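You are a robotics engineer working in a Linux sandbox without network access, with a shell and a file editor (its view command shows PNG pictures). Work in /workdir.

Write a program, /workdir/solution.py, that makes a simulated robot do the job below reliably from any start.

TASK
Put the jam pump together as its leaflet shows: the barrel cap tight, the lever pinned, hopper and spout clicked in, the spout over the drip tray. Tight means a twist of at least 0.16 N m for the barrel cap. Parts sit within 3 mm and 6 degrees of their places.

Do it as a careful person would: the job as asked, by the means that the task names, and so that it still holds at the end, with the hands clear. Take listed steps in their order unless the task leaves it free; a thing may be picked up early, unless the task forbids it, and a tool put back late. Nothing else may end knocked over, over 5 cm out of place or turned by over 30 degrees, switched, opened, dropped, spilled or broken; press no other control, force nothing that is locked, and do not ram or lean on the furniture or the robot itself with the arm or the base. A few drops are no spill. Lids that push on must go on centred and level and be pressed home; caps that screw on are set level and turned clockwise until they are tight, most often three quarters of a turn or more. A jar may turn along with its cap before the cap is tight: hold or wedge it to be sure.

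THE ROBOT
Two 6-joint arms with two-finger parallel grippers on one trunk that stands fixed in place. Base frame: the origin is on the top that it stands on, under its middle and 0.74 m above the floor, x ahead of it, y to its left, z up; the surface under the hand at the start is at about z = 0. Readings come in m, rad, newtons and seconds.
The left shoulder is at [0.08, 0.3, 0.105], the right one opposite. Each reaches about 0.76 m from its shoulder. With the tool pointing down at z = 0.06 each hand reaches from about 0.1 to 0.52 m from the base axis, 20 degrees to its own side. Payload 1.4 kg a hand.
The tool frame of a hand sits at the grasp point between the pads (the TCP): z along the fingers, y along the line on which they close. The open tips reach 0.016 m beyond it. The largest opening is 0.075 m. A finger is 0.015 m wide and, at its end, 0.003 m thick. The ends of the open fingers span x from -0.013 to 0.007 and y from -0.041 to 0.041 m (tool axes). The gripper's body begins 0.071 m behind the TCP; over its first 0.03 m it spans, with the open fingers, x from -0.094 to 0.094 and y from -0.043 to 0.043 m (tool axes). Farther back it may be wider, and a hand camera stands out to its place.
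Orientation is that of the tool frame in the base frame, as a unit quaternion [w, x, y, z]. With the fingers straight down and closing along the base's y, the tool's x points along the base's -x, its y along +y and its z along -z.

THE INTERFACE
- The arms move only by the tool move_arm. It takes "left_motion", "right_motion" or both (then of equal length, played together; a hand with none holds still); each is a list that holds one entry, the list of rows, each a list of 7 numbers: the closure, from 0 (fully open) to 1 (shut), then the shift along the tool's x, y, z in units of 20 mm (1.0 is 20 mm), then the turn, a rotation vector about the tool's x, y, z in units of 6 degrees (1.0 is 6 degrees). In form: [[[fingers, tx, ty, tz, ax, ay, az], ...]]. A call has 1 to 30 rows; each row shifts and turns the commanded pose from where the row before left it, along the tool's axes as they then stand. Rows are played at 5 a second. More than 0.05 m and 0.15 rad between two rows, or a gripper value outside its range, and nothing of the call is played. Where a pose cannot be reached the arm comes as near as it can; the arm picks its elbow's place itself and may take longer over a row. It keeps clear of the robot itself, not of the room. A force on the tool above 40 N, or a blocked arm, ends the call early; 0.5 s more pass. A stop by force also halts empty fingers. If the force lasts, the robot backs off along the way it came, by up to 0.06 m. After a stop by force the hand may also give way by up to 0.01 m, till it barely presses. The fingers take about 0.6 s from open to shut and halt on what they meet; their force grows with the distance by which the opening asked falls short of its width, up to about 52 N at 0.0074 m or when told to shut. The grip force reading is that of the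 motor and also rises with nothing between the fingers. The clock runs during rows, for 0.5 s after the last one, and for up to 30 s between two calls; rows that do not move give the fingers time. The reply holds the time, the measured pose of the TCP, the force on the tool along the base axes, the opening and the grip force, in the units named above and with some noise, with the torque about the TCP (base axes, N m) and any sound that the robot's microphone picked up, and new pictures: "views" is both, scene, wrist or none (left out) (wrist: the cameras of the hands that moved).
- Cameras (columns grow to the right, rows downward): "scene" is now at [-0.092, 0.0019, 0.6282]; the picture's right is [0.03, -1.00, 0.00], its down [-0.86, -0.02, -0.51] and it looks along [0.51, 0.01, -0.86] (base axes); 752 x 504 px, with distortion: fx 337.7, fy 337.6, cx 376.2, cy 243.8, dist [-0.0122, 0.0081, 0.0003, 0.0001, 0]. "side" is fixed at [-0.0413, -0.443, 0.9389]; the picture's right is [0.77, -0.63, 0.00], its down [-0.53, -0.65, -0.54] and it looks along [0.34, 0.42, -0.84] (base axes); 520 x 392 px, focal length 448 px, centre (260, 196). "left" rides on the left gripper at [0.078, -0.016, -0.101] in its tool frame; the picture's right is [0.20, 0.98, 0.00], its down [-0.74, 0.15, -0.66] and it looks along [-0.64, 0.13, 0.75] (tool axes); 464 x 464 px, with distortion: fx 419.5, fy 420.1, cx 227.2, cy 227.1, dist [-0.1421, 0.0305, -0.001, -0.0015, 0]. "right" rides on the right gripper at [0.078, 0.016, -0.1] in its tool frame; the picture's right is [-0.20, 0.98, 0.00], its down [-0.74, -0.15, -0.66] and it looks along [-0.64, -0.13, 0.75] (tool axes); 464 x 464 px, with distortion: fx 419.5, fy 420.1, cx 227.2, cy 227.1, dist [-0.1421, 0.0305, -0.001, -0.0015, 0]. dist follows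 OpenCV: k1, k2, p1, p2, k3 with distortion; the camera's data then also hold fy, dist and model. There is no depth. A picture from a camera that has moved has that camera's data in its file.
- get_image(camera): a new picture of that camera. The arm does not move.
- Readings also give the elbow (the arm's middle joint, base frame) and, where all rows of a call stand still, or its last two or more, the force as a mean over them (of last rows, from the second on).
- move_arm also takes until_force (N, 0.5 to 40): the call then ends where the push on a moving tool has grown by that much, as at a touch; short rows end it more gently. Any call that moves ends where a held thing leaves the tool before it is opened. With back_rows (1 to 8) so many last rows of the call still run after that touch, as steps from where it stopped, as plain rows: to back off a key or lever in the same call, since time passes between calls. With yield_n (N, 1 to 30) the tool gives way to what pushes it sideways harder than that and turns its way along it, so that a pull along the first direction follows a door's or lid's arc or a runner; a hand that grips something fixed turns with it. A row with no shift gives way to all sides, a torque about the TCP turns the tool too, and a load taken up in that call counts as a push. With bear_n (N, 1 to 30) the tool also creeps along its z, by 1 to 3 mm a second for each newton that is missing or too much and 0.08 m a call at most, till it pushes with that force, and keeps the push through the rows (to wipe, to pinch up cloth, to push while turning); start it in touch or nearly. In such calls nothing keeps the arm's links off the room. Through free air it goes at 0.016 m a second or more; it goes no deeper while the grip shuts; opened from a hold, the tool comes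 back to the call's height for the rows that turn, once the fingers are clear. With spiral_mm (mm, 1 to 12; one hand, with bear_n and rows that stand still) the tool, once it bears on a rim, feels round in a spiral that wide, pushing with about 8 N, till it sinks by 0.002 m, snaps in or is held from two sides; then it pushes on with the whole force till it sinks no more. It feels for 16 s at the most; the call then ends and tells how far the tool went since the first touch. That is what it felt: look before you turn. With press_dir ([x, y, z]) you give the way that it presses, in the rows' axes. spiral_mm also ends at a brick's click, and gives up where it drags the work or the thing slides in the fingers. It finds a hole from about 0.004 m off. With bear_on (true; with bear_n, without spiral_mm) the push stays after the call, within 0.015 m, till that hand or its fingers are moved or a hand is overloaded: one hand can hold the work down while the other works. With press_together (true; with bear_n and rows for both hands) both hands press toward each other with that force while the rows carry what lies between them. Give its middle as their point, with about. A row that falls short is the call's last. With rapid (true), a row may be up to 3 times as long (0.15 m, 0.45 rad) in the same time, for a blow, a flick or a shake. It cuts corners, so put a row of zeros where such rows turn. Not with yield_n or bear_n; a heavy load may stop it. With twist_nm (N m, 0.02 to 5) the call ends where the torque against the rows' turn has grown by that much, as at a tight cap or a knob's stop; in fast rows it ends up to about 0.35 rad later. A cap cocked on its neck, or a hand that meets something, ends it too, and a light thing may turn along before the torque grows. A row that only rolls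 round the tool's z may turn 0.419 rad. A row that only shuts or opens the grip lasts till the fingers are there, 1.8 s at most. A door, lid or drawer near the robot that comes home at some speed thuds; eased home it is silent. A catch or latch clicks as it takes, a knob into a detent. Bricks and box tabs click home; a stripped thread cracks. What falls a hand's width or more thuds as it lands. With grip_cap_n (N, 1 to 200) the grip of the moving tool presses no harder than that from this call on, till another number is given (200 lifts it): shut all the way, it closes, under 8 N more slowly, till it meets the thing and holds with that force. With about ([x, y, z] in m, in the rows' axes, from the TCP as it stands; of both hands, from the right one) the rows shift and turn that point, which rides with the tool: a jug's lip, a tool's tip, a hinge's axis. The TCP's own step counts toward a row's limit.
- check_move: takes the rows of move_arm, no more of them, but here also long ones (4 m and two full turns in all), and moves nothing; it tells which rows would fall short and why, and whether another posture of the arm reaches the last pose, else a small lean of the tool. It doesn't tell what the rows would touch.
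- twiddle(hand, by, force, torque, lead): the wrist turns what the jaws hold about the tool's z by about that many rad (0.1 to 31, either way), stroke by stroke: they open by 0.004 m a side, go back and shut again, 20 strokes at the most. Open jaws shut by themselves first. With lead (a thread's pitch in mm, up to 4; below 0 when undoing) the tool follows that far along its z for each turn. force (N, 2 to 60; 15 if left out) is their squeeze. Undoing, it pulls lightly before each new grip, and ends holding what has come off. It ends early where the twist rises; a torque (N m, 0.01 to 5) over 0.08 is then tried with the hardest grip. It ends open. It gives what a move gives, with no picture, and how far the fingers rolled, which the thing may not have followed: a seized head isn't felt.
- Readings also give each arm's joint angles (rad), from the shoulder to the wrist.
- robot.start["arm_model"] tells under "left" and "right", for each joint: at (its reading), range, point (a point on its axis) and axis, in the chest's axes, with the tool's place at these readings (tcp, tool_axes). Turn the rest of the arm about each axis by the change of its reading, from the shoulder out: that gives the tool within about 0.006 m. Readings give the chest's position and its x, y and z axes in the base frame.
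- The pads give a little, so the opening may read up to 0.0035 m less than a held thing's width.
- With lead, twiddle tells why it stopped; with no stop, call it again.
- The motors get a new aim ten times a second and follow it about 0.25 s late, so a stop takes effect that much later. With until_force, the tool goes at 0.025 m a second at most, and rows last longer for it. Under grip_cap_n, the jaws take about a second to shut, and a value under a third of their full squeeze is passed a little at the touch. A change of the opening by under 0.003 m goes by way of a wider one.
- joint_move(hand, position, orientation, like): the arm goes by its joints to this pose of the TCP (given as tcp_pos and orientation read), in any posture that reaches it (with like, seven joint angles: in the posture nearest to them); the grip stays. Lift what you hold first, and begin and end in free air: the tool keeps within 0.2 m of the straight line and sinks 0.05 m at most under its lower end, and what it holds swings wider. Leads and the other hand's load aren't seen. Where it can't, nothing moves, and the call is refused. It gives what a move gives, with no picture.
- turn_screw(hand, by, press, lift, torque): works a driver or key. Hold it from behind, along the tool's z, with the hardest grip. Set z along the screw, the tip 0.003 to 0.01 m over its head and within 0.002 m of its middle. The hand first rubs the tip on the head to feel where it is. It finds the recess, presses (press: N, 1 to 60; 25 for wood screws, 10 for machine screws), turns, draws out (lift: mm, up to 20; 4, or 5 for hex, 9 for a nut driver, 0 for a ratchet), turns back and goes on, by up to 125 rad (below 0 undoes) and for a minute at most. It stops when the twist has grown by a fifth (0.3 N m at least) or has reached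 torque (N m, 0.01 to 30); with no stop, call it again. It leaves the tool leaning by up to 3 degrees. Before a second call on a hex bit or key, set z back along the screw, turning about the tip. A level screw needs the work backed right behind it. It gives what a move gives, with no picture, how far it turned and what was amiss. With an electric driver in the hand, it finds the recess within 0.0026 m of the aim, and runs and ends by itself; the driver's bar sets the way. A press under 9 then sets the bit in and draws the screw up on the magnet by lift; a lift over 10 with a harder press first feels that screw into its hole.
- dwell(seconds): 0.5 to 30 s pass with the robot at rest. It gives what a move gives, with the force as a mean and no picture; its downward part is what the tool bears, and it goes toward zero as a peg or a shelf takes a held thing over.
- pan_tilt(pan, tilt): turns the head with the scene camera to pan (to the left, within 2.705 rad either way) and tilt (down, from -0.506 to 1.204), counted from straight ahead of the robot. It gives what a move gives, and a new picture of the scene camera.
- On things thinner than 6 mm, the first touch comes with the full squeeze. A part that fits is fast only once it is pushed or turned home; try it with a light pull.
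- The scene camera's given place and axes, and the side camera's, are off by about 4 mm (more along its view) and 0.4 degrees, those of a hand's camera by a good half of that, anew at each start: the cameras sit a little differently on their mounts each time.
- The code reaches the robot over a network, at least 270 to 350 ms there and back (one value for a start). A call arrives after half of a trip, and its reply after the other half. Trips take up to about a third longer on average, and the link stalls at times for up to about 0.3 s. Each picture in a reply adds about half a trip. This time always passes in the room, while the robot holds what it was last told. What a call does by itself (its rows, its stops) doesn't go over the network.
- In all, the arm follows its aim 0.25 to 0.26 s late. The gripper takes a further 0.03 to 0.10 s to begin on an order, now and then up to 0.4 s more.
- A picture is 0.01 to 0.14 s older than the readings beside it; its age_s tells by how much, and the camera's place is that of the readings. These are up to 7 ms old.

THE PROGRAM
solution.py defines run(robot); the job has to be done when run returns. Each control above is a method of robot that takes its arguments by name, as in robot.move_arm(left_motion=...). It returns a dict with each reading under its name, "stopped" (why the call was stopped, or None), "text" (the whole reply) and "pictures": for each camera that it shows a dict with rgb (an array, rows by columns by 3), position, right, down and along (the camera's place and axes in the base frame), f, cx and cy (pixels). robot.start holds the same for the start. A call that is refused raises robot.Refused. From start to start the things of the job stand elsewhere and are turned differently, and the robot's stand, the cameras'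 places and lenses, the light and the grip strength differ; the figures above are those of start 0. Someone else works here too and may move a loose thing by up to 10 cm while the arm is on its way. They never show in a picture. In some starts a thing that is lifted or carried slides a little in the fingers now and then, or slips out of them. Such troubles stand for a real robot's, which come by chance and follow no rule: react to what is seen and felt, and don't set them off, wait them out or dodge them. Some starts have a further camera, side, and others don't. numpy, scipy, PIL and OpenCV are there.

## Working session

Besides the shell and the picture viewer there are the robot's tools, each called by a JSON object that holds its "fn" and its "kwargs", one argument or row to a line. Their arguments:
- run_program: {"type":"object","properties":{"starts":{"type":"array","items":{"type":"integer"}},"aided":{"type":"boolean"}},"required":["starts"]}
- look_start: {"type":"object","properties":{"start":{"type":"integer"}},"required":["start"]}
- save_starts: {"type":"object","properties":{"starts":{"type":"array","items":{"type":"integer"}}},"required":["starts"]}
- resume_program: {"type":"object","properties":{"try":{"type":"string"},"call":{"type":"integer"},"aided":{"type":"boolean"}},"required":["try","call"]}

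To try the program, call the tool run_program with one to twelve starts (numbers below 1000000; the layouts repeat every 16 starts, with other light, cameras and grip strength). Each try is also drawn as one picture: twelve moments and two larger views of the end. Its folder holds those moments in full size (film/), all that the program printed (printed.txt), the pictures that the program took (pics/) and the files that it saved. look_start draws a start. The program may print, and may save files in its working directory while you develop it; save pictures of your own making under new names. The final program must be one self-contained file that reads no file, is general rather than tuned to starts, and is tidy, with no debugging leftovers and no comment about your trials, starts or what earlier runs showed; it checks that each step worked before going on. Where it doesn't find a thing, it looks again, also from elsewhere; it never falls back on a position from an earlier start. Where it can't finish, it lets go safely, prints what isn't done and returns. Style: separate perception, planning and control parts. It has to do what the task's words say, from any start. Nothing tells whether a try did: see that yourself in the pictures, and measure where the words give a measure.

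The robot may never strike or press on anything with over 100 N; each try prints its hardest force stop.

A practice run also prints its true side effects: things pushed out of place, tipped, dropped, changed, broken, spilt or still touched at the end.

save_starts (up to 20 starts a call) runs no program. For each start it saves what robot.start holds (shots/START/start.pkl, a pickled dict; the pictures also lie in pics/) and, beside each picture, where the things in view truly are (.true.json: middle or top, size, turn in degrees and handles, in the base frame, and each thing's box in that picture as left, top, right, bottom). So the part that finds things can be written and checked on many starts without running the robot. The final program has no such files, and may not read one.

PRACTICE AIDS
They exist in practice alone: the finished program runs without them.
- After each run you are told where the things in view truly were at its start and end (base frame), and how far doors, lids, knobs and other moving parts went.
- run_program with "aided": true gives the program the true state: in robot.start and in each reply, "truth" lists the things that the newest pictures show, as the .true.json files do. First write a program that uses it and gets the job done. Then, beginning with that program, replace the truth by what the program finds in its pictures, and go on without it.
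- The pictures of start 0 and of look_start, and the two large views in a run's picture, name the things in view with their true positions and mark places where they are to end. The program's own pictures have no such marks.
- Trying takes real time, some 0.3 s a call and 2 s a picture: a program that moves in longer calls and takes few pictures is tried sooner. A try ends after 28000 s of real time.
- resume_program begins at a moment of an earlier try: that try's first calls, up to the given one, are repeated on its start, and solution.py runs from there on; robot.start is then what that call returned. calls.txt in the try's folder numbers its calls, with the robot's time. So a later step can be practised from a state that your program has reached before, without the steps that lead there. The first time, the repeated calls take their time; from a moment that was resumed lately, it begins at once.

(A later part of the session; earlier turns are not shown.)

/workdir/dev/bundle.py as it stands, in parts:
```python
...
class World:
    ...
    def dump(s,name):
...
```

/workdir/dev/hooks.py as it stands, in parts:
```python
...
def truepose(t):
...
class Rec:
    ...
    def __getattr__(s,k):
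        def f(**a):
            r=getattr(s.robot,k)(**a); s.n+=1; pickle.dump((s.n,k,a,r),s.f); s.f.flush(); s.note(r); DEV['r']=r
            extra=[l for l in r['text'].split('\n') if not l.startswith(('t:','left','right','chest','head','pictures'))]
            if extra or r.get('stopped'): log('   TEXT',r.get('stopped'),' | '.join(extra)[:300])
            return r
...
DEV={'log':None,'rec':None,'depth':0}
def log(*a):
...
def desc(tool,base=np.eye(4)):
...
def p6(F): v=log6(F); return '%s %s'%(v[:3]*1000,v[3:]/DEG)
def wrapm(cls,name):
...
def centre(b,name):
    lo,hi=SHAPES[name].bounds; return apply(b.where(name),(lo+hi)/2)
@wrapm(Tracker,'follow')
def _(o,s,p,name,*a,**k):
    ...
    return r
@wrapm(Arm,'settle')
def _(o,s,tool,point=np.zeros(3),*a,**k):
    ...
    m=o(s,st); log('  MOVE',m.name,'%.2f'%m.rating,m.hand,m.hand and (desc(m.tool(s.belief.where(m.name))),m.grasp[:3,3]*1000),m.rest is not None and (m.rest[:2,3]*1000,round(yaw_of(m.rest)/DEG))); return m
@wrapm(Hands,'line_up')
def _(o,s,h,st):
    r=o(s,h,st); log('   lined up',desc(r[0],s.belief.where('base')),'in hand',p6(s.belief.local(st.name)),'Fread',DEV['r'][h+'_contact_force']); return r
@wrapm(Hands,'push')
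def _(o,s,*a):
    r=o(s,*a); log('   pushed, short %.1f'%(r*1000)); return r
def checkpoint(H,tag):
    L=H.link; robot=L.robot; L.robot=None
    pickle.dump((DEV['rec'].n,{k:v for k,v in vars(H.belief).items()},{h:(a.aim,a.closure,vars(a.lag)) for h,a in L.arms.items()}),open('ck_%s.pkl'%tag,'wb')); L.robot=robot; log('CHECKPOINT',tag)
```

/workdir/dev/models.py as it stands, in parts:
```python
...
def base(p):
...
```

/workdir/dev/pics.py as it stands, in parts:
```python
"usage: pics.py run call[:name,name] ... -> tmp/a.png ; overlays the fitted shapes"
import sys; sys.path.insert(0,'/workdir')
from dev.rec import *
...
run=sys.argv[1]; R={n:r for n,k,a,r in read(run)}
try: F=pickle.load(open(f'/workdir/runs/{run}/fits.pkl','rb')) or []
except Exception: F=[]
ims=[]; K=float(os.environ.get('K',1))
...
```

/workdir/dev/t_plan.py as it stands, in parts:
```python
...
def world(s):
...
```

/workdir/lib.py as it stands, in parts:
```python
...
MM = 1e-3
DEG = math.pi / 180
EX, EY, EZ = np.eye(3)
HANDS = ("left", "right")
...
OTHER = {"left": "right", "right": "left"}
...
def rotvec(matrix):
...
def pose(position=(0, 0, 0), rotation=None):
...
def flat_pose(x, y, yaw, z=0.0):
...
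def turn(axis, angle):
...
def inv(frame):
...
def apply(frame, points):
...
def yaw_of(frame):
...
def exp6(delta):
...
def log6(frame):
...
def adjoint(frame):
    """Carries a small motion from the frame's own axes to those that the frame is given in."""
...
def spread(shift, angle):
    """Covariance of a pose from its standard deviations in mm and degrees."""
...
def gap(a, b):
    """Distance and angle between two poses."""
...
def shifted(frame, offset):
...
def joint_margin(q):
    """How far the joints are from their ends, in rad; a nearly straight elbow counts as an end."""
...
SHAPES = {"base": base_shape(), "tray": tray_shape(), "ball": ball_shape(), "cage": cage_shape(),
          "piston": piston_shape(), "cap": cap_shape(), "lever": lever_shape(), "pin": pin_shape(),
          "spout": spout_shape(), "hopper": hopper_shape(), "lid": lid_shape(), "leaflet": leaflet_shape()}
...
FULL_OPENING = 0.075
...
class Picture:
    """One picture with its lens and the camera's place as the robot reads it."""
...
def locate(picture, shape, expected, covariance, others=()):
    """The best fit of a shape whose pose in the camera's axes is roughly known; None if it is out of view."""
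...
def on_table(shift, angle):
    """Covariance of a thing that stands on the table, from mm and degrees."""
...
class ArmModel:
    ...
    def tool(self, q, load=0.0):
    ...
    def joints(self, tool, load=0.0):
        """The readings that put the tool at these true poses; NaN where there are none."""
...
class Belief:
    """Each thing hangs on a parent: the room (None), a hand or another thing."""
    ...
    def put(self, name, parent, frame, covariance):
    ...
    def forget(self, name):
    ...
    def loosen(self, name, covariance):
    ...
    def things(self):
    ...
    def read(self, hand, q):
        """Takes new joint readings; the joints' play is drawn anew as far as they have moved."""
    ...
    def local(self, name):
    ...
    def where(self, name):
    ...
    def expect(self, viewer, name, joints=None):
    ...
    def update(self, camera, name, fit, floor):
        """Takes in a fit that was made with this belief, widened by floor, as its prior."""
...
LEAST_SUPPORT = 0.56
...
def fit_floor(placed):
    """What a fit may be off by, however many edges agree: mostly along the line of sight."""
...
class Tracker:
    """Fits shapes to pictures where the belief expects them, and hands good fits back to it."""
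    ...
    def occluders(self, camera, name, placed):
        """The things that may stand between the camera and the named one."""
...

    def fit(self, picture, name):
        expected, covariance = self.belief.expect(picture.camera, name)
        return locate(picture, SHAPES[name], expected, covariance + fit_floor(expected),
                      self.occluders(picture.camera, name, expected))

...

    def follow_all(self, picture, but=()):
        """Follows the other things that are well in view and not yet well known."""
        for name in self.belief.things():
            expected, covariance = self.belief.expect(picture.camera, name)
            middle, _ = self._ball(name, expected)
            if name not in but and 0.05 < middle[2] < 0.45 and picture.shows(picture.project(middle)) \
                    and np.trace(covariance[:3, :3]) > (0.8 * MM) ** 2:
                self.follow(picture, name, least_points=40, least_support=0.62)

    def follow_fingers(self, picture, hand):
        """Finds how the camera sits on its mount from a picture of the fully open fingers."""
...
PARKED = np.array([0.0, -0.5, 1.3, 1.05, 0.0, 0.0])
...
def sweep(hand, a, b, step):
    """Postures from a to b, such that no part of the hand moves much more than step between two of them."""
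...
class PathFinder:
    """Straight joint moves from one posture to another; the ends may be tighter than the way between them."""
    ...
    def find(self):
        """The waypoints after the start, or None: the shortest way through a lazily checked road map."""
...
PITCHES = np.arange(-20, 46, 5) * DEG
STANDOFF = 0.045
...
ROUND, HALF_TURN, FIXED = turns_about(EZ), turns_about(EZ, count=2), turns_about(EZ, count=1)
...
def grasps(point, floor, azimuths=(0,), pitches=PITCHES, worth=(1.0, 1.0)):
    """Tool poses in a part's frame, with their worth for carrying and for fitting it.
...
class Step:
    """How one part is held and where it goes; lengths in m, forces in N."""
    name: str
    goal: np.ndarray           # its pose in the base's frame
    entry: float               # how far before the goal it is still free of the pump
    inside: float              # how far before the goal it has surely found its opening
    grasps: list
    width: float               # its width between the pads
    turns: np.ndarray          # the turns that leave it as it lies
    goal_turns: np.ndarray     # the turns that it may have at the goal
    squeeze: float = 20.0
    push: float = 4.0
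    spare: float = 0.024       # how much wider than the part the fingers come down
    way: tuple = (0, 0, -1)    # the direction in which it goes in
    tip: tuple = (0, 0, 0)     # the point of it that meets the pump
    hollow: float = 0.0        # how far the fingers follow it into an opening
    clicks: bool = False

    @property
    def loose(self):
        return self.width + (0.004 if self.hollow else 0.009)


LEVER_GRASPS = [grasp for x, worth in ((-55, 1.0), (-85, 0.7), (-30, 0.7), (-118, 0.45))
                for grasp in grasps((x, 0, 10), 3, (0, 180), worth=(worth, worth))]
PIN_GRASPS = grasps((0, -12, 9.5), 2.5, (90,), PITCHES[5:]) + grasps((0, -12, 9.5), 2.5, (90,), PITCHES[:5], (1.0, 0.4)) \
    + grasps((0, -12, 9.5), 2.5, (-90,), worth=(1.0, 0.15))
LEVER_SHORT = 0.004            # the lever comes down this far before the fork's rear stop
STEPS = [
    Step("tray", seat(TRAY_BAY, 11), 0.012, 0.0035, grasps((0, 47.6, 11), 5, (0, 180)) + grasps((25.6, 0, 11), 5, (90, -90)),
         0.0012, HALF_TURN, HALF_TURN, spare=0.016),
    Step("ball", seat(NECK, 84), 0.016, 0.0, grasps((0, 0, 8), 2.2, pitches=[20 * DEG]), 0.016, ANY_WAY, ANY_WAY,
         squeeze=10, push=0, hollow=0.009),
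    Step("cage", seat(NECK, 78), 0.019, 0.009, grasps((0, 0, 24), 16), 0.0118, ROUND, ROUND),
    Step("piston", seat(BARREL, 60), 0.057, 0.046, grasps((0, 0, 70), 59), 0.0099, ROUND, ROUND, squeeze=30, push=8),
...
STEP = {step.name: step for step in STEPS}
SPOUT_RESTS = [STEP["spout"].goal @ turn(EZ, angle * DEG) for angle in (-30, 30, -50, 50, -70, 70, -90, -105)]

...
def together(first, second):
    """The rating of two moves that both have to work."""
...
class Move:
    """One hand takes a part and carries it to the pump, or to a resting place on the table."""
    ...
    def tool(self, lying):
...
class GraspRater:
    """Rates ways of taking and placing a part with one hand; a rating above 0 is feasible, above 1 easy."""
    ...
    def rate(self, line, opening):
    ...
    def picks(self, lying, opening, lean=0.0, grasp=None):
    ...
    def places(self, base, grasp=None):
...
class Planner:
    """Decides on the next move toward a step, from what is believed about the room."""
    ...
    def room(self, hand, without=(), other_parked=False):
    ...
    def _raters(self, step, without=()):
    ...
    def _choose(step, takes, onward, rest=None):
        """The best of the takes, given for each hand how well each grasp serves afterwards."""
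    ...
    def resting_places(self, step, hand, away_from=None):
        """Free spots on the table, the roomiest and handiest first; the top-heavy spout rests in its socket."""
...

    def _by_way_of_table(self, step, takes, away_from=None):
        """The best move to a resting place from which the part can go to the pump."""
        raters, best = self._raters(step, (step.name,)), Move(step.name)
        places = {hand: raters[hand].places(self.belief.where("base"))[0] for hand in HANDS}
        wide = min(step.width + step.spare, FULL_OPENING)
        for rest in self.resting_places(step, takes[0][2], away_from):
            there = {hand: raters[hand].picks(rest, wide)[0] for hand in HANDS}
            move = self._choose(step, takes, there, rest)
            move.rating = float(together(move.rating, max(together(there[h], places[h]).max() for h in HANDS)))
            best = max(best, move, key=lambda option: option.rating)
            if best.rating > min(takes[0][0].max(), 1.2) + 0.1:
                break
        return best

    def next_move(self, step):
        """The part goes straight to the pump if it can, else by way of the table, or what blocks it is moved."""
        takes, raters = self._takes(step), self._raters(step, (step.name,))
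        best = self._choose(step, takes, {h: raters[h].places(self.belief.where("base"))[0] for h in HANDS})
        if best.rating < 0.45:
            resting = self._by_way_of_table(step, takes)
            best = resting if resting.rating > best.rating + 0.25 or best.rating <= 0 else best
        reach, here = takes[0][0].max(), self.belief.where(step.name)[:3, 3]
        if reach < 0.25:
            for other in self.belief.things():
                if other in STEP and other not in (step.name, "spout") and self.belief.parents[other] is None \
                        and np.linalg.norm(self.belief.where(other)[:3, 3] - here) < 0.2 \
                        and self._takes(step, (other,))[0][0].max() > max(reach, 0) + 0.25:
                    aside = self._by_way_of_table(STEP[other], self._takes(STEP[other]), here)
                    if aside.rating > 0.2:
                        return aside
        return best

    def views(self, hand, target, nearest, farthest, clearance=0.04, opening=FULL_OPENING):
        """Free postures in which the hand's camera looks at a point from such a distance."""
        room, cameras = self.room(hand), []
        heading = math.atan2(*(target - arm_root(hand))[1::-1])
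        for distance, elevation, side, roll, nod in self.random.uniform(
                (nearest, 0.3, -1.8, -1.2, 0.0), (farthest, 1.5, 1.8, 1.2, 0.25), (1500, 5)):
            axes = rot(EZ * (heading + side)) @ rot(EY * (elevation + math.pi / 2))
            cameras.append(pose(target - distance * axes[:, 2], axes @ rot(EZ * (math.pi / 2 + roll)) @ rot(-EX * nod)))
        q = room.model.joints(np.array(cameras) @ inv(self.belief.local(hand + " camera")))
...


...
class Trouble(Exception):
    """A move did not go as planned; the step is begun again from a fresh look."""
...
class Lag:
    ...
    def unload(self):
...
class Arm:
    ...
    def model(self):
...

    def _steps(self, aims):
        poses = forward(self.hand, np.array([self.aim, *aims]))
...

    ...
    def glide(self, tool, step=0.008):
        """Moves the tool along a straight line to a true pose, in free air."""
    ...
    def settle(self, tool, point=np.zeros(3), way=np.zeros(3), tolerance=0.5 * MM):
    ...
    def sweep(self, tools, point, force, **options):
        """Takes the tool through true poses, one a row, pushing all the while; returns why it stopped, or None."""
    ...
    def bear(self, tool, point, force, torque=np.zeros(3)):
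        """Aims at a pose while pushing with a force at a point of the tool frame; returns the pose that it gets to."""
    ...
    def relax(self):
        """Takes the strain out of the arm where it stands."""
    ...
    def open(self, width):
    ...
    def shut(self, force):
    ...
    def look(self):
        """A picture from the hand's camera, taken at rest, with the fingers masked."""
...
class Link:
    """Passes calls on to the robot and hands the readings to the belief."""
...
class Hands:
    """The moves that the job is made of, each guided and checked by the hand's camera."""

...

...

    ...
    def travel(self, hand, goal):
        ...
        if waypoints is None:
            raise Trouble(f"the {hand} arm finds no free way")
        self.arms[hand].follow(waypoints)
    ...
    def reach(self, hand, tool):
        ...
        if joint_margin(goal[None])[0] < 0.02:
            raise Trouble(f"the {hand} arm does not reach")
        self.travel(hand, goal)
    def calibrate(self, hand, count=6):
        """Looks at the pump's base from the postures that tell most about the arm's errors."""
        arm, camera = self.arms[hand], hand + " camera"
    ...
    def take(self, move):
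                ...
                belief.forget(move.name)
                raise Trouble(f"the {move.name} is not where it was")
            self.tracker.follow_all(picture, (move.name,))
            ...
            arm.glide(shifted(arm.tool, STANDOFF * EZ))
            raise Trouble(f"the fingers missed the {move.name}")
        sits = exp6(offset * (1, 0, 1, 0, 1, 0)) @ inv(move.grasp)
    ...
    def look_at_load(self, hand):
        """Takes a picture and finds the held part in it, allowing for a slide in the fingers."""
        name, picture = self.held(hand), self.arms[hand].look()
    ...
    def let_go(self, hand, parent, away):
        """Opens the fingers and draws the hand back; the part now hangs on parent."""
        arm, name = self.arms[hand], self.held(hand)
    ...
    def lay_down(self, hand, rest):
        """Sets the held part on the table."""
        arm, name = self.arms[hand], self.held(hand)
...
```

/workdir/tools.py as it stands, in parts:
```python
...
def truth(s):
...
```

```bash
cd /workdir && cat > tmp/v.py <<'E'
import sys; sys.path.insert(0,'/workdir')
from dev.t_plan import *
st=STEP['pin']
for s in range(16):
    b=world(s); base=b.where('base'); P=Planner(b)
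    for x in STEPS[:6]: b.put(x.name,'base',x.goal,spread(1,1))
    b.forget('pin')
    for h in HANDS:
        r=GraspRater(P.room(h,other_parked=True),st); out=[]
        for g,_ in grasps((0,-12,9.5),2.5,(90,),PITCHES[::2])+grasps((0,-12,9.5),2.5,(-90,),PITCHES[:6:2]):
            ra,t=r.places(base,g); out.append('%.1f(%d)'%(ra[0],round(rotvec(t[0])[1]/DEG)) if ra[0]>0 else '-')
        if set(out)!={'-'}: print(s,(base[:2,3]*1000).round(),round(yaw_of(base)/DEG),h,' '.join(out))
E
python tmp/v.py
```

```text
0 [371.   3.] 5 right - - - 0.1(-30) 0.5(-30) 0.5(-20) 0.6(-20) 0.7(-10) 0.7(-50) 0.4(-60)
1 [319.  53.] 6 left - - - - - - - - - 0.4(-50)
1 [319.  53.] 6 right - - - 0.1(-30) 0.5(-30) 0.5(-10) 0.6(-10) 0.6(-60) 0.6(-70) 0.2(-70)
2 [360.  20.] 0 left - - - - - - - - - 0.4(-60)
2 [360.  20.] 0 right - - - 0.1(-30) 0.5(-30) 0.5(-10) 0.6(-10) 0.6(-60) 0.6(-70) 0.2(-70)
3 [366. 115.] 3 left - - - - - - - - 0.7(-60) 0.8(-50)
3 [366. 115.] 3 right - - - 0.1(-30) 0.5(-30) 0.5(-20) 0.6(-20) 0.6(-70) 0.5(-70) 0.2(-70)
4 [360.  20.] 0 left - - - - - - - - - 0.4(-60)
4 [360.  20.] 0 right - - - 0.1(-30) 0.5(-30) 0.5(-10) 0.6(-10) 0.6(-60) 0.6(-70) 0.2(-70)
5 [391. -74.] -9 right - - - 0.1(-30) 0.5(-30) 0.5(-10) 0.6(-10) 0.6(-40) 0.6(-60) 0.3(-60)
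6 [401. -93.] 10 right - - - 0.1(-30) 0.4(-30) 0.5(-20) 0.6(-20) 0.7(-20) 0.8(-20) 0.7(-50)
7 [360.  20.] 0 left - - - - - - - - - 0.4(-60)
7 [360.  20.] 0 right - - - 0.1(-30) 0.5(-30) 0.5(-10) 0.6(-10) 0.6(-60) 0.6(-70) 0.2(-70)
8 [ 329. -317.] 2 right - - - - - - - 0.7(-30) 0.7(-30) 0.8(-50)
9 [374.  41.] -4 left - - - - - - - - 0.1(-60) 0.5(-50)
9 [374.  41.] -4 right - - - 0.1(-30) 0.5(-30) 0.5(-10) 0.6(-10) 0.6(-70) 0.5(-70) 0.2(-70)
10 [356.   8.] 4 right - - - 0.1(-30) 0.5(-30) 0.5(-10) 0.6(-10) 0.6(-40) 0.6(-60) 0.4(-60)
11 [ 354. -179.] 4 right - - - 0.1(-30) 0.4(-30) 0.4(-20) - 0.7(-20) 0.8(-20) 0.8(-50)
12 [383.  41.] 2 left - - - - - - - - - 0.4(-60)
12 [383.  41.] 2 right - - - 0.1(-30) 0.5(-30) 0.5(-20) 0.6(-10) 0.6(-60) 0.6(-70) 0.2(-70)
13 [250. 161.] -4 left - - - - - - - 0.6(-60) 0.7(-40) 0.8(-50)
13 [250. 161.] -4 right - - - 0.1(-30) 0.5(-30) 0.5(-10) 0.7(-10) 0.3(-80) 0.1(-80) -
14 [351.  24.] 7 right - - - 0.1(-30) 0.5(-30) 0.5(-20) 0.6(-10) 0.6(-40) 0.6(-60) 0.4(-60)
15 [ 376. -380.] 4 right - - - - - - - 0.7(-50) 0.7(-40) 0.8(-50)
```

```bash
cd /workdir && python - <<'E'
p='src/42_steps.py'; s=open(p).read()
a=s.index('PIN_GRASPS ='); b=s.index('LEVER_SHORT')
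s=s[:a]+'PIN_GRASPS = grasps((0, -13, 9.5), 2.5, (90,)) + grasps((0, -13, 9.5), 2.5, (-90,), worth=(1.0, 0.7))\n'+s[b:]
s=s.replace('grasps((0, 0, 24), 16), 0.0118, ROUND, ROUND)','grasps((0, 0, 24), 16), 0.0118, ROUND, ROUND, hollow=0.005)')
s=s.replace('for angle in (-30, 30, -50, 50, -70, 70, -90, -105)]','for angle in (-30, 30, -50, 50, -70, 70, -90, -105, 140, 160, 180)]')
open(p,'w').write(s)

p='src/44_planner.py'; s=open(p).read()
a=s.index('    def _by_way_of_table'); b=s.index('    def next_move')
s=s[:a]+'''    def _by_way_of_rest(self, step, takes, away_from=None):
        """The best move to a resting place from which the part can go to the pump, if need be by a second one."""
        raters, best, rests = self._raters(step, (step.name,)), Move(step.name), []
        places = np.array([raters[hand].places(self.belief.where("base"))[0] for hand in HANDS])
        wide = min(step.width + step.spare, FULL_OPENING)

        def option(rest, there, onward):
            move = self._choose(step, takes, dict(zip(HANDS, there)), rest)
            move.rating = float(together(move.rating, onward))
            return max(best, move, key=lambda choice: choice.rating)

        for rest in self.resting_places(step, takes[0][2], away_from):
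            there = np.array([raters[hand].picks(rest, wide)[0] for hand in HANDS])
            rests.append((rest, there, together(there, places).max()))
            best = option(*rests[-1])
            if best.rating > min(takes[0][0].max(), 1.2) + 0.1:
                break
        for rest, there, _ in rests if best.rating < 0.15 else ():
            best = option(rest, there, 0.5 * max(min(together(there, then).max(), onward) for _, then, onward in rests))
        return best

'''+s[b:]
s=s.replace('_by_way_of_table','_by_way_of_rest').replace("else by way of the table, or","else by way of a rest, or")
s=s.replace("def views(self, hand, target, nearest, farthest, clearance=0.04, opening=FULL_OPENING):","def views(self, hand, target, nearest, farthest, clearance=0.04, opening=FULL_OPENING, lowest=0.3):").replace("(nearest, 0.3, -1.8","(nearest, lowest, -1.8")
open(p,'w').write(s)

p='src/50_arms.py'; s=open(p).read()
s=s.replace('''    def _steps(self, aims):''','''    @property
    def twist(self):
        """The torque with which the hand turns something clockwise, seen from above."""
        return self.link.reply[self.hand + "_ft_torque"][2]

    def _steps(self, aims):''')
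open(p,'w').write(s)
E
cat > src/60_job.py <<'E'
# ======================================================================================
# Control, part 2: taking, carrying and fitting parts
# ======================================================================================

FEELING_FORCE = 2.5
SEARCH = [(0.0, 0.0)] * 2 + [(radius * math.sin(2 * math.pi * k / count), radius * math.cos(2 * math.pi * k / count))
                             for radius, order in ((0.002, (0, 3, 1, 4, 2, 5)), (0.0038, range(8)))
                             for count in [len(order)] for k in order]
THREAD_PITCH, RUNNING_GRIP, TIGHTENING_GRIP, TIGHTENING_TWIST = 0.0023, 12.0, 35.0, 0.45


def slide_spread(sits, slide, angle):
    """Covariance of a held part that may have slid and pivoted between the pads, from mm and degrees."""
    in_tool = adjoint(inv(sits))
    return in_tool @ spread(np.array([slide, 0.1 * slide + 0.1, slide]), np.array([0.4, 1, 0.3]) * angle) @ in_tool.T


def lying_spread(name, shift, angle):
    return on_table(shift, 0.01 if name in STEP and len(STEP[name].turns) > 2 else angle)


class Hands:
    """The moves that the job is made of, each guided and checked by the hand's camera."""

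    def __init__(self, link, planner):
        self.link, self.arms, self.belief, self.planner = link, link.arms, link.belief, planner
        self.tracker = Tracker(self.belief)

    def held(self, hand):
        return next((name for name in self.belief.things() if self.belief.parents[name] == hand), None)

    def rater(self, hand, step):
        return GraspRater(self.planner.room(hand, other_parked=True), step)

    def route(self, hand, goal):
        arm, name = self.arms[hand], self.held(hand)
        load = apply(self.belief.local(name), SHAPES[name].cloud) if name else None
        return PathFinder(self.planner.room(hand), arm.q, goal, arm.width, load).find()

    def travel(self, hand, goal):
        waypoints = self.route(hand, goal)
        if waypoints is None:
            raise Trouble(f"the {hand} arm finds no free way")
        self.arms[hand].follow(waypoints)

    def park(self, hand):
        if np.abs(self.arms[hand].q - PARKED).max() > 0.05:
            self.travel(hand, PARKED)

    def reach(self, hand, tool):
        self.park(OTHER[hand])
        goal = self.arms[hand].model.joints(tool)
        if joint_margin(goal[None])[0] < 0.02:
            raise Trouble(f"the {hand} arm does not reach")
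        self.travel(hand, goal)

    def calibrate(self, hand, count=6):
        """Looks at the pump's base from the postures that tell most about the arm's errors."""
        arm, camera = self.arms[hand], hand + " camera"
        self.park(OTHER[hand])
        middle = apply(self.belief.where("base"), (0.02, 0, 0.06))
        views = self.planner.views(hand, middle, 0.2, 0.33, clearance=0.045)
        views = list(views if len(views) > 20 else self.planner.views(hand, middle, 0.3, 0.55, clearance=0.045))[:80]
        scale = np.linalg.inv(spread(0.6, 0.2))
        for _ in range(min(count, len(views))):
            gains = [np.linalg.slogdet(np.eye(6) + scale @ self.belief.expect(camera, "base", {hand: q})[1])[1]
                     - 0.3 * np.abs(q - arm.q).max() for q in views]
            waypoints = self.route(hand, views.pop(int(np.argmax(gains))))
            if waypoints:
                arm.follow(waypoints)
                picture = arm.look()
                self.tracker.follow(picture, "base", least_points=80)
                self.tracker.follow_all(picture, ("base",))

    def take(self, move):
        """Grasps a part, lifts it and finds how it sits in the fingers."""
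        arm, step, belief = self.arms[move.hand], STEP[move.name], self.belief
        arm.open(move.opening)
        self.reach(move.hand, shifted(move.tool(belief.where(move.name)), STANDOFF * EZ))
        belief.loosen(move.name, lying_spread(move.name, 3 if belief.parents[move.name] is None else 0.3, 3))
        for height in (0.02, 0.0):
            picture = arm.look()
            if not self.tracker.follow(picture, move.name) and height:
                belief.forget(move.name)
                raise Trouble(f"the {move.name} is not where it was")
            self.tracker.follow_all(picture, (move.name,))
            arm.settle(shifted(move.tool(belief.where(move.name)), height * EZ), tolerance=0.8 * MM + 0.06 * height)
        offset = log6(inv(arm.tool) @ belief.where(move.name) @ move.turn @ move.grasp)
        width = arm.shut(step.squeeze)
        if not step.width - 0.0045 < width < step.width + 0.003:
            arm.open(move.opening)
            arm.glide(shifted(arm.tool, STANDOFF * EZ))
            raise Trouble(f"the fingers missed the {move.name}")
        sits = exp6(offset * (1, 0, 1, 0, 1, 0)) @ inv(move.grasp)
        belief.put(move.name, move.hand, sits, slide_spread(sits, 1.0, 2.0) + spread(0.3, 1.0))
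        arm.glide(shifted(arm.tool, STANDOFF * EZ))
        self.look_at_load(move.hand)

    def look_at_load(self, hand):
        """Takes a picture and finds the held part in it, allowing for a slide in the fingers."""
        name, picture = self.held(hand), self.arms[hand].look()
        self.belief.loosen(name, slide_spread(self.belief.local(name), 0.2, 0.4))
        self.tracker.follow_held(picture, name, slide_spread(self.belief.local(name), 3, 8))
        return picture

    def push(self, hand, goal, point, way, inside, most):
        """Feeds a point of the tool toward where goal puts it, till it is stuck; gently till it is inside."""
        arm, force, clicks = self.arms[hand], 0.0, self.link.clicks
        short = (apply(goal, point) - apply(arm.tool, point)) @ way
        for _ in range(60):
            stride = 0.008 if 0.012 < short < inside else 0.003
            reached = arm.bear(shifted(goal, (stride - short) * way), point, force * way)
            before, short = short, (apply(goal, point) - apply(reached, point)) @ way
            limit = most if short < inside else FEELING_FORCE
            if self.link.clicks > clicks or short < -0.008 or (before - short < 0.25 * stride and force >= limit):
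                break
            if before - short < 0.25 * stride:
                force = min(limit, max(force + FEELING_FORCE, 1.4 * force))
        arm.relax()

    def let_go(self, hand, parent, away):
        """Opens the fingers and draws the hand back; the part now hangs on parent."""
        arm, name = self.arms[hand], self.held(hand)
        stays = inv(self.belief.where(parent)) @ self.belief.where(name)
        arm.open(STEP[name].loose)
        self.belief.put(name, parent, stays, spread(1.5, 2))
        arm.glide(shifted(arm.tool, away))

    def lay_down(self, hand, rest):
        """Sets the held part on the table."""
        arm, name, belief = self.arms[hand], self.held(hand), self.belief
        rest = rest @ self.rater(hand, STEP[name]).picks(rest, STEP[name].loose, grasp=inv(belief.local(name)))[1][0]
        self.reach(hand, shifted(rest @ inv(belief.local(name)), STANDOFF * EZ))
        self.look_at_load(hand)
        goal = rest @ inv(belief.local(name))
        arm.settle(shifted(goal, 0.006 * EZ), tolerance=1.5 * MM)
        self.push(hand, goal, np.zeros(3), -EZ, 0.0, FEELING_FORCE)
        self.let_go(hand, None, STANDOFF * EZ)
        belief.put(name, None, flat_pose(*belief.where(name)[:2, 3], yaw_of(belief.where(name))), lying_spread(name, 3, 4))
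        self.tracker.follow(arm.look(), name)

    def insert(self, hand, step):
        """Brings the held part to its place on the pump and feeds it in, feeling round for the opening if need be.

        Returns how far it stays short of its goal.
        """
        arm, belief = self.arms[hand], self.belief
        place = step.goal @ self.rater(hand, step).places(belief.where("base"), inv(belief.local(step.name)))[1][0]
        across = np.array([EX, np.cross(step.way, EX)])

        def aim(offset=(0, 0)):
            base, sits = belief.where("base"), belief.local(step.name)
            return base @ shifted(place, offset @ across) @ inv(sits), apply(sits, step.tip), base[:3, :3] @ step.way

        goal, _, way = aim()
        self.reach(hand, shifted(goal, -(step.entry + 0.03) * way))
        clear = step.entry
        for tries, offset in enumerate(SEARCH):
            for _ in range(3 if tries < 2 else 1):
                picture = self.look_at_load(hand)
                self.tracker.follow(picture, "base")
                self.tracker.follow_all(picture, ("base", step.name))
                goal, point, way = aim(offset)
                miss = arm.miss(shifted(goal, -clear * way), point, way)
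                arm.settle(shifted(goal, -clear * way), point, way)
                if miss < 0.8 * MM:
                    break
            if not step.push:
                arm.glide(goal)
                return 0.0
            self.push(hand, goal, point, way, step.inside, step.push)
            self.look_at_load(hand)
            goal, point, way = aim()
            short = (apply(goal, point) - apply(arm.tool, point)) @ way
            if short < step.inside:
                return short
            clear = min(step.entry, short + 0.005)
            arm.glide(shifted(arm.tool, (short - clear) * way))
        raise Trouble(f"the {step.name} does not go in")

    def seat_lever(self, hand, step):
        """Lowers the lever into the fork a little short of its place, and slides it back against the stop."""
        arm, back = self.arms[hand], self.belief.where("base")[:3, 0]
        short = self.insert(hand, dataclasses.replace(step, goal=shifted(step.goal, -LEVER_SHORT * EX)))
        self.push(hand, shifted(arm.tool, LEVER_SHORT * back), self.belief.local(step.name)[:3, 3], back, 0.0, FEELING_FORCE)
        return short

    def screw_on(self, hand, step):
        """Turns the cap clockwise, stroke by stroke, till it is tight."""
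        arm, belief, rater = self.arms[hand], self.belief, self.rater(hand, step)
        sits, base = belief.local(step.name), belief.where("base")
        point, height = sits[:3, 3], (inv(base) @ arm.tool @ sits)[2, 3]

        def arc(stride):
            """Tool poses round the cap's axis, from where the hand is to as far as it gets."""
            cap = base @ flat_pose(*step.goal[:2, 3], yaw_of(inv(base) @ arm.tool @ sits), height)
            tools = np.array([cap @ turn(EZ, k * stride) @ inv(sits) for k in range(int(2.6 / abs(stride)))])
            return tools[:1 + np.argmin(np.r_[rater.rate(tools[1:, None], 0.064) > 0.2, False])]

        def regrip(force):
            arm.relax()
            arm.open(0.064)
            arm.sweep(arc(7 * DEG), point, np.zeros(3))
            arm.settle(arc(DEG)[0], tolerance=MM)
            if abs(arm.shut(force) - step.width) > 0.004:
                raise Trouble("the fingers lost the cap")

        def is_tight():
            """Twists harder and harder; the cap is tight if it bears that without turning on."""
            regrip(TIGHTENING_GRIP)
            for _ in range(14):
                before = arm.tool
                arm.bear(arc(DEG)[0], point, -2 * EZ, -TIGHTENING_TWIST * EZ)
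                if gap(before, arm.tool)[1] < 0.3 * DEG and arm.twist > 0.7 * TIGHTENING_TWIST:
                    return True
            return False

        arm.lag.unload()
        for _ in range(14):
            tools = arc(-4 * DEG)
            for first in range(0, len(tools), 8):
                stop = arm.sweep(tools[first:first + 8], point, -3 * EZ, twist_nm=0.35)
                height -= THREAD_PITCH * len(tools[first:first + 8]) * 4 / 360
                if stop or arm.twist > 0.22:
                    if is_tight():
                        return arm.relax()
                    break
            regrip(RUNNING_GRIP)
        raise Trouble("the cap does not get tight")

    def fit(self, hand, step):
        clicks = self.link.clicks
        short = self.seat_lever(hand, step) if step.name == "lever" else self.insert(hand, step)
        if short > 0.003 or (step.clicks and self.link.clicks == clicks):
            raise Trouble(f"the {step.name} does not go home")
        if step.name == "cap":
            self.screw_on(hand, step)
        self.let_go(hand, "base", -(step.entry + 0.02) * self.belief.where("base")[:3, :3] @ step.way)
        picture = self.arms[hand].look()
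        self.tracker.follow(picture, "base")
        self.tracker.follow(picture, step.name)

    def put_aside(self, hand, rest):
        name = self.held(hand)
        if name == "spout":
            self.insert(hand, dataclasses.replace(STEP[name], goal=inv(self.belief.where("base")) @ rest, push=FEELING_FORCE))
            self.let_go(hand, "base", STANDOFF * EZ)
        else:
            self.lay_down(hand, rest)


E
python - <<'E'
p='/workdir/src/34_tracking.py'; s=open(p).read()
a=s.index('    def fit(self, picture, name)'); b=s.index('    def follow_all')
s=s[:a]+'''    def fit(self, picture, name, wider=0.0):
        expected, covariance = self.belief.expect(picture.camera, name)
        return locate(picture, SHAPES[name], expected, covariance + fit_floor(expected) + wider,
                      self.occluders(picture.camera, name, expected))

    def _accept(self, picture, name, fit, least_points, least_support):
        if fit is None or fit.count < (10 if name == "ball" else least_points) or fit.support < least_support \\
                or fit.surprise > 5.5:
            return None
        self.belief.update(picture.camera, name, fit, fit_floor(fit.placed))
        return fit

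    def follow(self, picture, name, least_points=25, least_support=LEAST_SUPPORT):
        """Returns the fit if the picture shows the thing about where it is believed to be."""
        return self._accept(picture, name, self.fit(picture, name), least_points, least_support)

    def follow_held(self, picture, name, slide):
        """Follows a held part; it is taken to have slid only where that fits clearly better."""
        fit = self.fit(picture, name)
        if fit and (fit.support < 0.8 or fit.surprise > 3):
            slid = self.fit(picture, name, slide)
            if slid.support > max(fit.support + (0.07 if fit.surprise < 4 else -0.02), 0.62):
                self.belief.loosen(name, slide)
                fit = slid
        return self._accept(picture, name, fit, 25, LEAST_SUPPORT)

'''+s[b:]
open(p,'w').write(s)
p='/workdir/dev/hooks.py'; s=open(p).read()
a=s.index("@wrapm(Tracker,'follow')"); b=s.index("@wrapm(Arm,'settle')")
s=s[:a]+'''def relerr(b,name):
    "belief minus truth of the part's middle, less the same for the base, in base axes"
    T=DEV['rec'].truth if DEV['rec'] else {}
    if name not in T or 'base' not in T or 'base' not in b.parents: return ''
    e=centre(b,name)-T[name]['centre']; return 'vs truth %s'%(b.where('base')[:3,:3].T@(e-(name!='base')*(centre(b,'base')-T['base']['centre'])*(1,1,0))*1000)
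@wrapm(Tracker,'_accept')
def _(o,s,p,name,f,*a):
    b=s.belief; e,c=b.expect(p.camera,name); r=o(s,p,name,f,*a)
    pickle.dump((DEV['rec'].n if DEV['rec'] else 0,p.camera,name,e,f and f.placed,bool(r)),DEV.setdefault('fitfile',None) or DEV.update(fitfile=open('fits.pkl','wb')) or DEV['fitfile']); DEV['fitfile'].flush()
    log('     fit',p.camera[0],name,'OK ' if r else 'BAD',f and 'sup %.2f n %d sur %.1f d %s'%(f.support,f.count,f.surprise,p6(inv(e)@f.placed)),relerr(b,name))
    return r
'''+s[b:]
a=s.index("@wrapm(Hands,'line_up')"); b=s.index("def checkpoint")
s=s[:a]+'''@wrapm(Hands,'push')
def _(o,s,h,*a):
    n=s.held(h); log('   push',n,desc(s.arms[h].tool,s.belief.where('base')),'in hand',p6(s.belief.local(n)),relerr(s.belief,n)); o(s,h,*a)
@wrapm(Hands,'insert')
def _(o,s,h,st):
    r=o(s,h,st); log('   inserted',st.name,'short %.1f'%(r*1000),DEV['rec'].truth.get(st.name,{}).get('foot_top_z')); return r
@wrapm(Arm,'sweep')
def _(o,s,tools,*a,**k):
    y=s.tool; r=o(s,tools,*a,**k); log('    sweep %d rows %.0f deg'%(len(tools),gap(y,s.tool)[1]/DEG),'F',DEV['r'][s.hand+'_contact_force'],'Tz',s.twist,'z %.1f'%(s.tool[2,3]*1000)); return r
'''+s[b:]
s=s.replace("' | '.join(extra)[:300]","' | '.join(extra)[:160]").replace("log('   TEXT',r.get('stopped'),","log('   TEXT',")
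open(p,'w').write(s)
p='/workdir/dev/pics.py'; s=open(p).read()
s=s.replace("try: F=pickle.load(open(f'/workdir/runs/{run}/fits.pkl','rb')) or []\nexcept Exception: F=[]","F=[]\ntry:\n    f=open(f'/workdir/runs/{run}/fits.pkl','rb')\n    while True: F.append(pickle.load(f))\nexcept Exception: pass")
open(p,'w').write(s)
E
cat > dev/main1.py <<'E'
def run(robot):
    cfg=eval(open('/workdir/dev/cfg.txt').read()); ck=cfg.get('ck') and pickle.load(open('/workdir/runs/%s/ck_%s.pkl'%cfg['ck'],'rb'))
    rec=DEV['rec']=Rec(robot,ck[0] if ck else 0); b=Belief(); L=Link(rec,b); P=Planner(b); H=Hands(L,P); DEV['r']=robot.start
    try:
        if ck:
            vars(b).update(ck[1])
            for h,(aim,cl,lag) in ck[2].items(): L.arms[h].aim,L.arms[h].closure=aim,cl; vars(L.arms[h].lag).update(lag)
        else:
            for h in HANDS: H.tracker.follow_fingers(Picture(robot.start['pictures'][h],h+' camera'),h)
            rng=np.random.default_rng(0)
            for n,t in rec.truth.items():
                if n in SHAPES: b.put(n,None,truepose(t)@flat_pose(*rng.normal(size=2)*.002,0),on_table(4,1.5 if n in('base','leaflet') else 4 if len(STEP[n].turns)<3 else .01))
            if 'leaflet' not in b.parents: b.put('leaflet',None,pose(b.where('base')[:3,3]+[.14,.03,0]),on_table(20,2))
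            for h in HANDS: H.park(h)
            for h in HANDS: H.calibrate(h)
            checkpoint(H,'cal')
    except Exception: log(traceback.format_exc()); return
    for st in STEPS:
        if st.name not in cfg['steps']: continue
        log('STEP',st.name)
        try:
            for k in range(4):
                m=P.next_move(st); H.take(m)
                if m.rest is None: break
                H.put_aside(m.hand,m.rest)
            checkpoint(H,'held_'+st.name)
            H.fit(m.hand,st); log('   now',p6(inv(st.goal)@b.local(st.name)),rec.truth.get(st.name))
            if st.name=='ball': b.forget('ball')
            checkpoint(H,st.name)
        except Exception:
            log(traceback.format_exc()[-400:])
            try:
                for h in HANDS:
                    if H.held(h): L.arms[h].relax(); H.let_go(h,'base',0.05*EZ)
            except Exception: log(traceback.format_exc()[-400:]); return
E
./build.sh; TH=0.45 python dev/t_plan.py 5 3 8 15 2>&1 | grep -v '^[0-9]* lever' | cut -c1-130
echo "dict(steps='tray ball cage piston cap lever pin spout hopper lid')" > dev/cfg.txt; cat lib.py dev/hooks.py dev/main1.py > solution.py; python -c "import solution"
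```

```text
5 spout   0.48 left (' -35/ 25', array([ 3., -1., 36.])) open 45 (array([383.44, -58.43]), 171)
5 spout   0.95 right (' -24/ 25', array([ 3., -1., 36.])) open 45 (array([383.44, -58.43]), -79)
5 1.8s [145, 115]
3 spout   0.34 left ('  40/  5/9', array([-0.,  0., 36.])) open 35 False
3 1.2s [143, 99]
8 1.5s [26, 43]
15 spout   0.60 right ('   4/-15', array([-2.,  0., 36.])) open 45 (array([ 365.13, -366.53]), -66)
15 1.1s [7, 99]
```

{"fn": "run_program", "kwargs": {
  "starts": [0,1,10,12],
  "aided": true
}}

```text
start 0: the program ran to its end; ended at 936 s after 495 calls; force stops 0; side effects: none; picture: runs/014_start0/film.png
truly, at the start (base frame, m): jam pump base middle [0.371, 0.003, 0.083], turned -85.0 degrees; drip tray middle [0.195, 0.117, 0.009], turned -170.0 degrees; valve ball middle [0.475, 0.181, 0.008], turned -167.0 degrees; valve cage middle [0.21, 0.344, 0.015], turned 125.0 degrees; pump piston middle [0.183, 0.005, 0.04], turned -113.0 degrees; pump lever middle [0.462, -0.309, 0.009], turned 100.0 degrees; hinge pin middle [0.274, -0.15, 0.01], turned -84.0 degrees; hopper lid middle [0.386, 0.327, 0.017], turned -109.0 degrees; barrel cap middle [0.253, -0.271, 0.009], turned 104.0 degrees; filling spout middle [0.123, 0.206, 0.021], turned -39.0 degrees; jam hopper middle [0.348, 0.186, 0.052], turned -81.0 degrees; sliding lid middle [0.364, 0.446, 0.014], turned -90.0 degrees; sliding lid middle [0.264, 0.446, 0.014], turned -90.0 degrees; sliding lid middle [0.364, 0.542, 0.014], turned -90.0 degrees; sliding lid middle [0.264, 0.542, 0.014], turned -90.0 degrees; leaflet middle [0.629, 0.02, 0.133], turned -90.0 degrees
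truly, at the end (base frame, m): jam pump base middle [0.371, 0.003, 0.083], turned -85.0 degrees; drip tray middle [0.308, 0.011, 0.02], turned -85.0 degrees; valve cage middle [0.42, 0.059, 0.093], turned 156.0 degrees; pump piston middle [0.38, -0.048, 0.1], turned -145.0 degrees; pump lever middle [0.462, -0.309, 0.009], turned 100.0 degrees; hinge pin middle [0.456, -0.051, 0.149], turned 13.0 degrees; hopper lid middle [0.421, 0.06, 0.192], turned -145.0 degrees; barrel cap middle [0.38, -0.048, 0.108], turned 173.0 degrees; filling spout middle [0.203, 0.11, 0.008], turned -147.0 degrees; jam hopper middle [0.42, 0.06, 0.13], turned -102.0 degrees; leaflet middle [0.629, 0.02, 0.133], turned -90.0 degrees

start 1: the program ran to its end; ended at 914 s after 500 calls; force stops 0; side effects: none; picture: runs/014_start1/film.png
truly, at the start (base frame, m): jam pump base middle [0.319, 0.053, 0.083], turned -84.0 degrees; drip tray middle [0.127, -0.05, 0.009], turned 101.0 degrees; valve ball middle [0.075, 0.047, 0.008], turned 90.0 degrees; valve cage middle [0.216, 0.415, 0.015], turned 14.0 degrees; pump piston middle [0.306, -0.161, 0.04], turned -83.0 degrees; pump lever middle [0.319, -0.263, 0.009], turned 59.0 degrees; hinge pin middle [0.206, -0.184, 0.01], turned -100.0 degrees; hopper lid middle [0.363, 0.381, 0.017], turned 173.0 degrees; barrel cap middle [0.382, -0.162, 0.009], turned 166.0 degrees; filling spout middle [0.289, 0.268, 0.021], turned -2.0 degrees; jam hopper middle [0.381, 0.231, 0.052], turned -96.0 degrees; sliding lid middle [0.314, 0.496, 0.014], turned -90.0 degrees; sliding lid middle [0.214, 0.496, 0.014], turned -90.0 degrees; leaflet middle [0.565, 0.015, 0.133], turned -87.0 degrees; sliding lid middle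 [0.314, 0.592, 0.014], turned -90.0 degrees; sliding lid middle [0.214, 0.592, 0.014], turned -90.0 degrees
truly, at the end (base frame, m): jam pump base middle [0.319, 0.053, 0.083], turned -84.0 degrees; drip tray middle [0.256, 0.059, 0.02], turned 96.0 degrees; valve cage middle [0.367, 0.11, 0.093], turned -99.0 degrees; pump piston middle [0.33, 0.002, 0.1], turned -68.0 degrees; pump lever middle [0.319, -0.263, 0.009], turned 59.0 degrees; hinge pin middle [0.405, 0.001, 0.149], turned 20.0 degrees; hopper lid middle [0.367, 0.111, 0.192], turned 127.0 degrees; barrel cap middle [0.33, 0.002, 0.108], turned -158.0 degrees; filling spout middle [0.282, 0.063, 0.083], turned -84.0 degrees; jam hopper middle [0.367, 0.111, 0.13], turned -114.0 degrees; leaflet middle [0.565, 0.015, 0.133], turned -87.0 degrees; sliding lid middle [0.314, 0.496, 0.014], turned -90.0 degrees

start 10: the program ran to its end; ended at 1025 s after 564 calls; force stops 0; side effects: none; picture: runs/014_start10/film.png
truly, at the start (base frame, m): jam pump base middle [0.356, 0.008, 0.083], turned -86.0 degrees; drip tray middle [0.143, 0.054, 0.009], turned -124.0 degrees; valve ball middle [0.426, 0.283, 0.008], turned 128.0 degrees; valve cage middle [0.177, 0.315, 0.015], turned -62.0 degrees; pump piston middle [0.44, -0.136, 0.04], turned -145.0 degrees; pump lever middle [0.492, -0.274, 0.009], turned 14.0 degrees; hinge pin middle [0.352, -0.19, 0.01], turned -84.0 degrees; hopper lid middle [0.331, 0.322, 0.017], turned -96.0 degrees; barrel cap middle [0.19, -0.097, 0.009], turned 35.0 degrees; filling spout middle [0.192, 0.226, 0.021], turned 169.0 degrees; jam hopper middle [0.403, 0.18, 0.052], turned -88.0 degrees; sliding lid middle [0.364, 0.446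, 0.014], turned -90.0 degrees; sliding lid middle [0.264, 0.446, 0.014], turned -90.0 degrees; sliding lid middle [0.264, 0.542, 0.014], turned -90.0 degrees; leaflet middle [0.588, 0.039, 0.133], turned -87.0 degrees; frozen cocoa dough roll middle [0.245, 0.665, 0.024], turned 50.0 degrees
truly, at the end (base frame, m): jam pump base middle [0.356, 0.008, 0.083], turned -86.0 degrees; drip tray middle [0.293, 0.017, 0.02], turned -86.0 degrees; valve cage middle [0.21, -0.039, 0.015], turned -105.0 degrees; pump piston middle [0.364, -0.043, 0.1], turned -132.0 degrees; pump lever middle [0.369, -0.044, 0.149], turned -86.0 degrees; hinge pin middle [0.439, -0.048, 0.149], turned 17.0 degrees; hopper lid middle [0.407, 0.062, 0.111], turned -147.0 degrees; barrel cap middle [0.364, -0.044, 0.108], turned 19.0 degrees; filling spout middle [0.319, 0.02, 0.083], turned -88.0 degrees; jam hopper middle [0.471, 0.286, 0.042], turned 43.0 degrees; leaflet middle [0.588, 0.039, 0.133], turned -87.0 degrees; sliding lid middle [0.364, 0.446, 0.014], turned -90.0 degrees

start 12: the program ran to its end; ended at 924 s after 496 calls; force stops 0; side effects: none; picture: runs/014_start12/film.png
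truly, at the start (base frame, m): jam pump base middle [0.383, 0.041, 0.083], turned -88.0 degrees; drip tray middle [0.214, -0.028, 0.009], turned 168.0 degrees; valve ball middle [0.172, 0.2, 0.008], turned -152.0 degrees; valve cage middle [0.172, 0.418, 0.015], turned 3.0 degrees; pump piston middle [0.244, 0.116, 0.04], turned -162.0 degrees; pump lever middle [0.104, -0.113, 0.009], turned 168.0 degrees; hinge pin middle [0.336, -0.208, 0.01], turned -108.0 degrees; hopper lid middle [0.402, 0.375, 0.017], turned 166.0 degrees; barrel cap middle [0.409, -0.12, 0.009], turned 61.0 degrees; filling spout middle [0.283, 0.375, 0.021], turned 107.0 degrees; jam hopper middle [0.362, 0.215, 0.052], turned -100.0 degrees; sliding lid middle [0.364, 0.496, 0.014], turned -90.0 degrees; sliding lid middle [0.264, 0.496, 0.014], turned -90.0 degrees; leaflet middle [0.627, 0.105, 0.133], turned -91.0 degrees; sliding lid middle [0.364, 0.592, 0.014], turned -90.0 degrees; sliding lid middle [0.264, 0.592, 0.014], turned -90.0 degrees
truly, at the end (base frame, m): jam pump base middle [0.383, 0.041, 0.083], turned -88.0 degrees; drip tray middle [0.319, 0.052, 0.02], turned -88.0 degrees; valve cage middle [0.435, 0.095, 0.093], turned -13.0 degrees; pump piston middle [0.39, -0.011, 0.1], turned 166.0 degrees; pump lever middle [0.394, -0.01, 0.149], turned -88.0 degrees; hinge pin middle [0.466, -0.017, 0.149], turned 16.0 degrees; hopper lid middle [0.436, 0.095, 0.192], turned 122.0 degrees; barrel cap middle [0.39, -0.011, 0.108], turned 70.0 degrees; filling spout middle [0.202, 0.387, 0.008], turned -22.0 degrees; jam hopper middle [0.435, 0.095, 0.13], turned -103.0 degrees; leaflet middle [0.627, 0.105, 0.133], turned -91.0 degrees
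```

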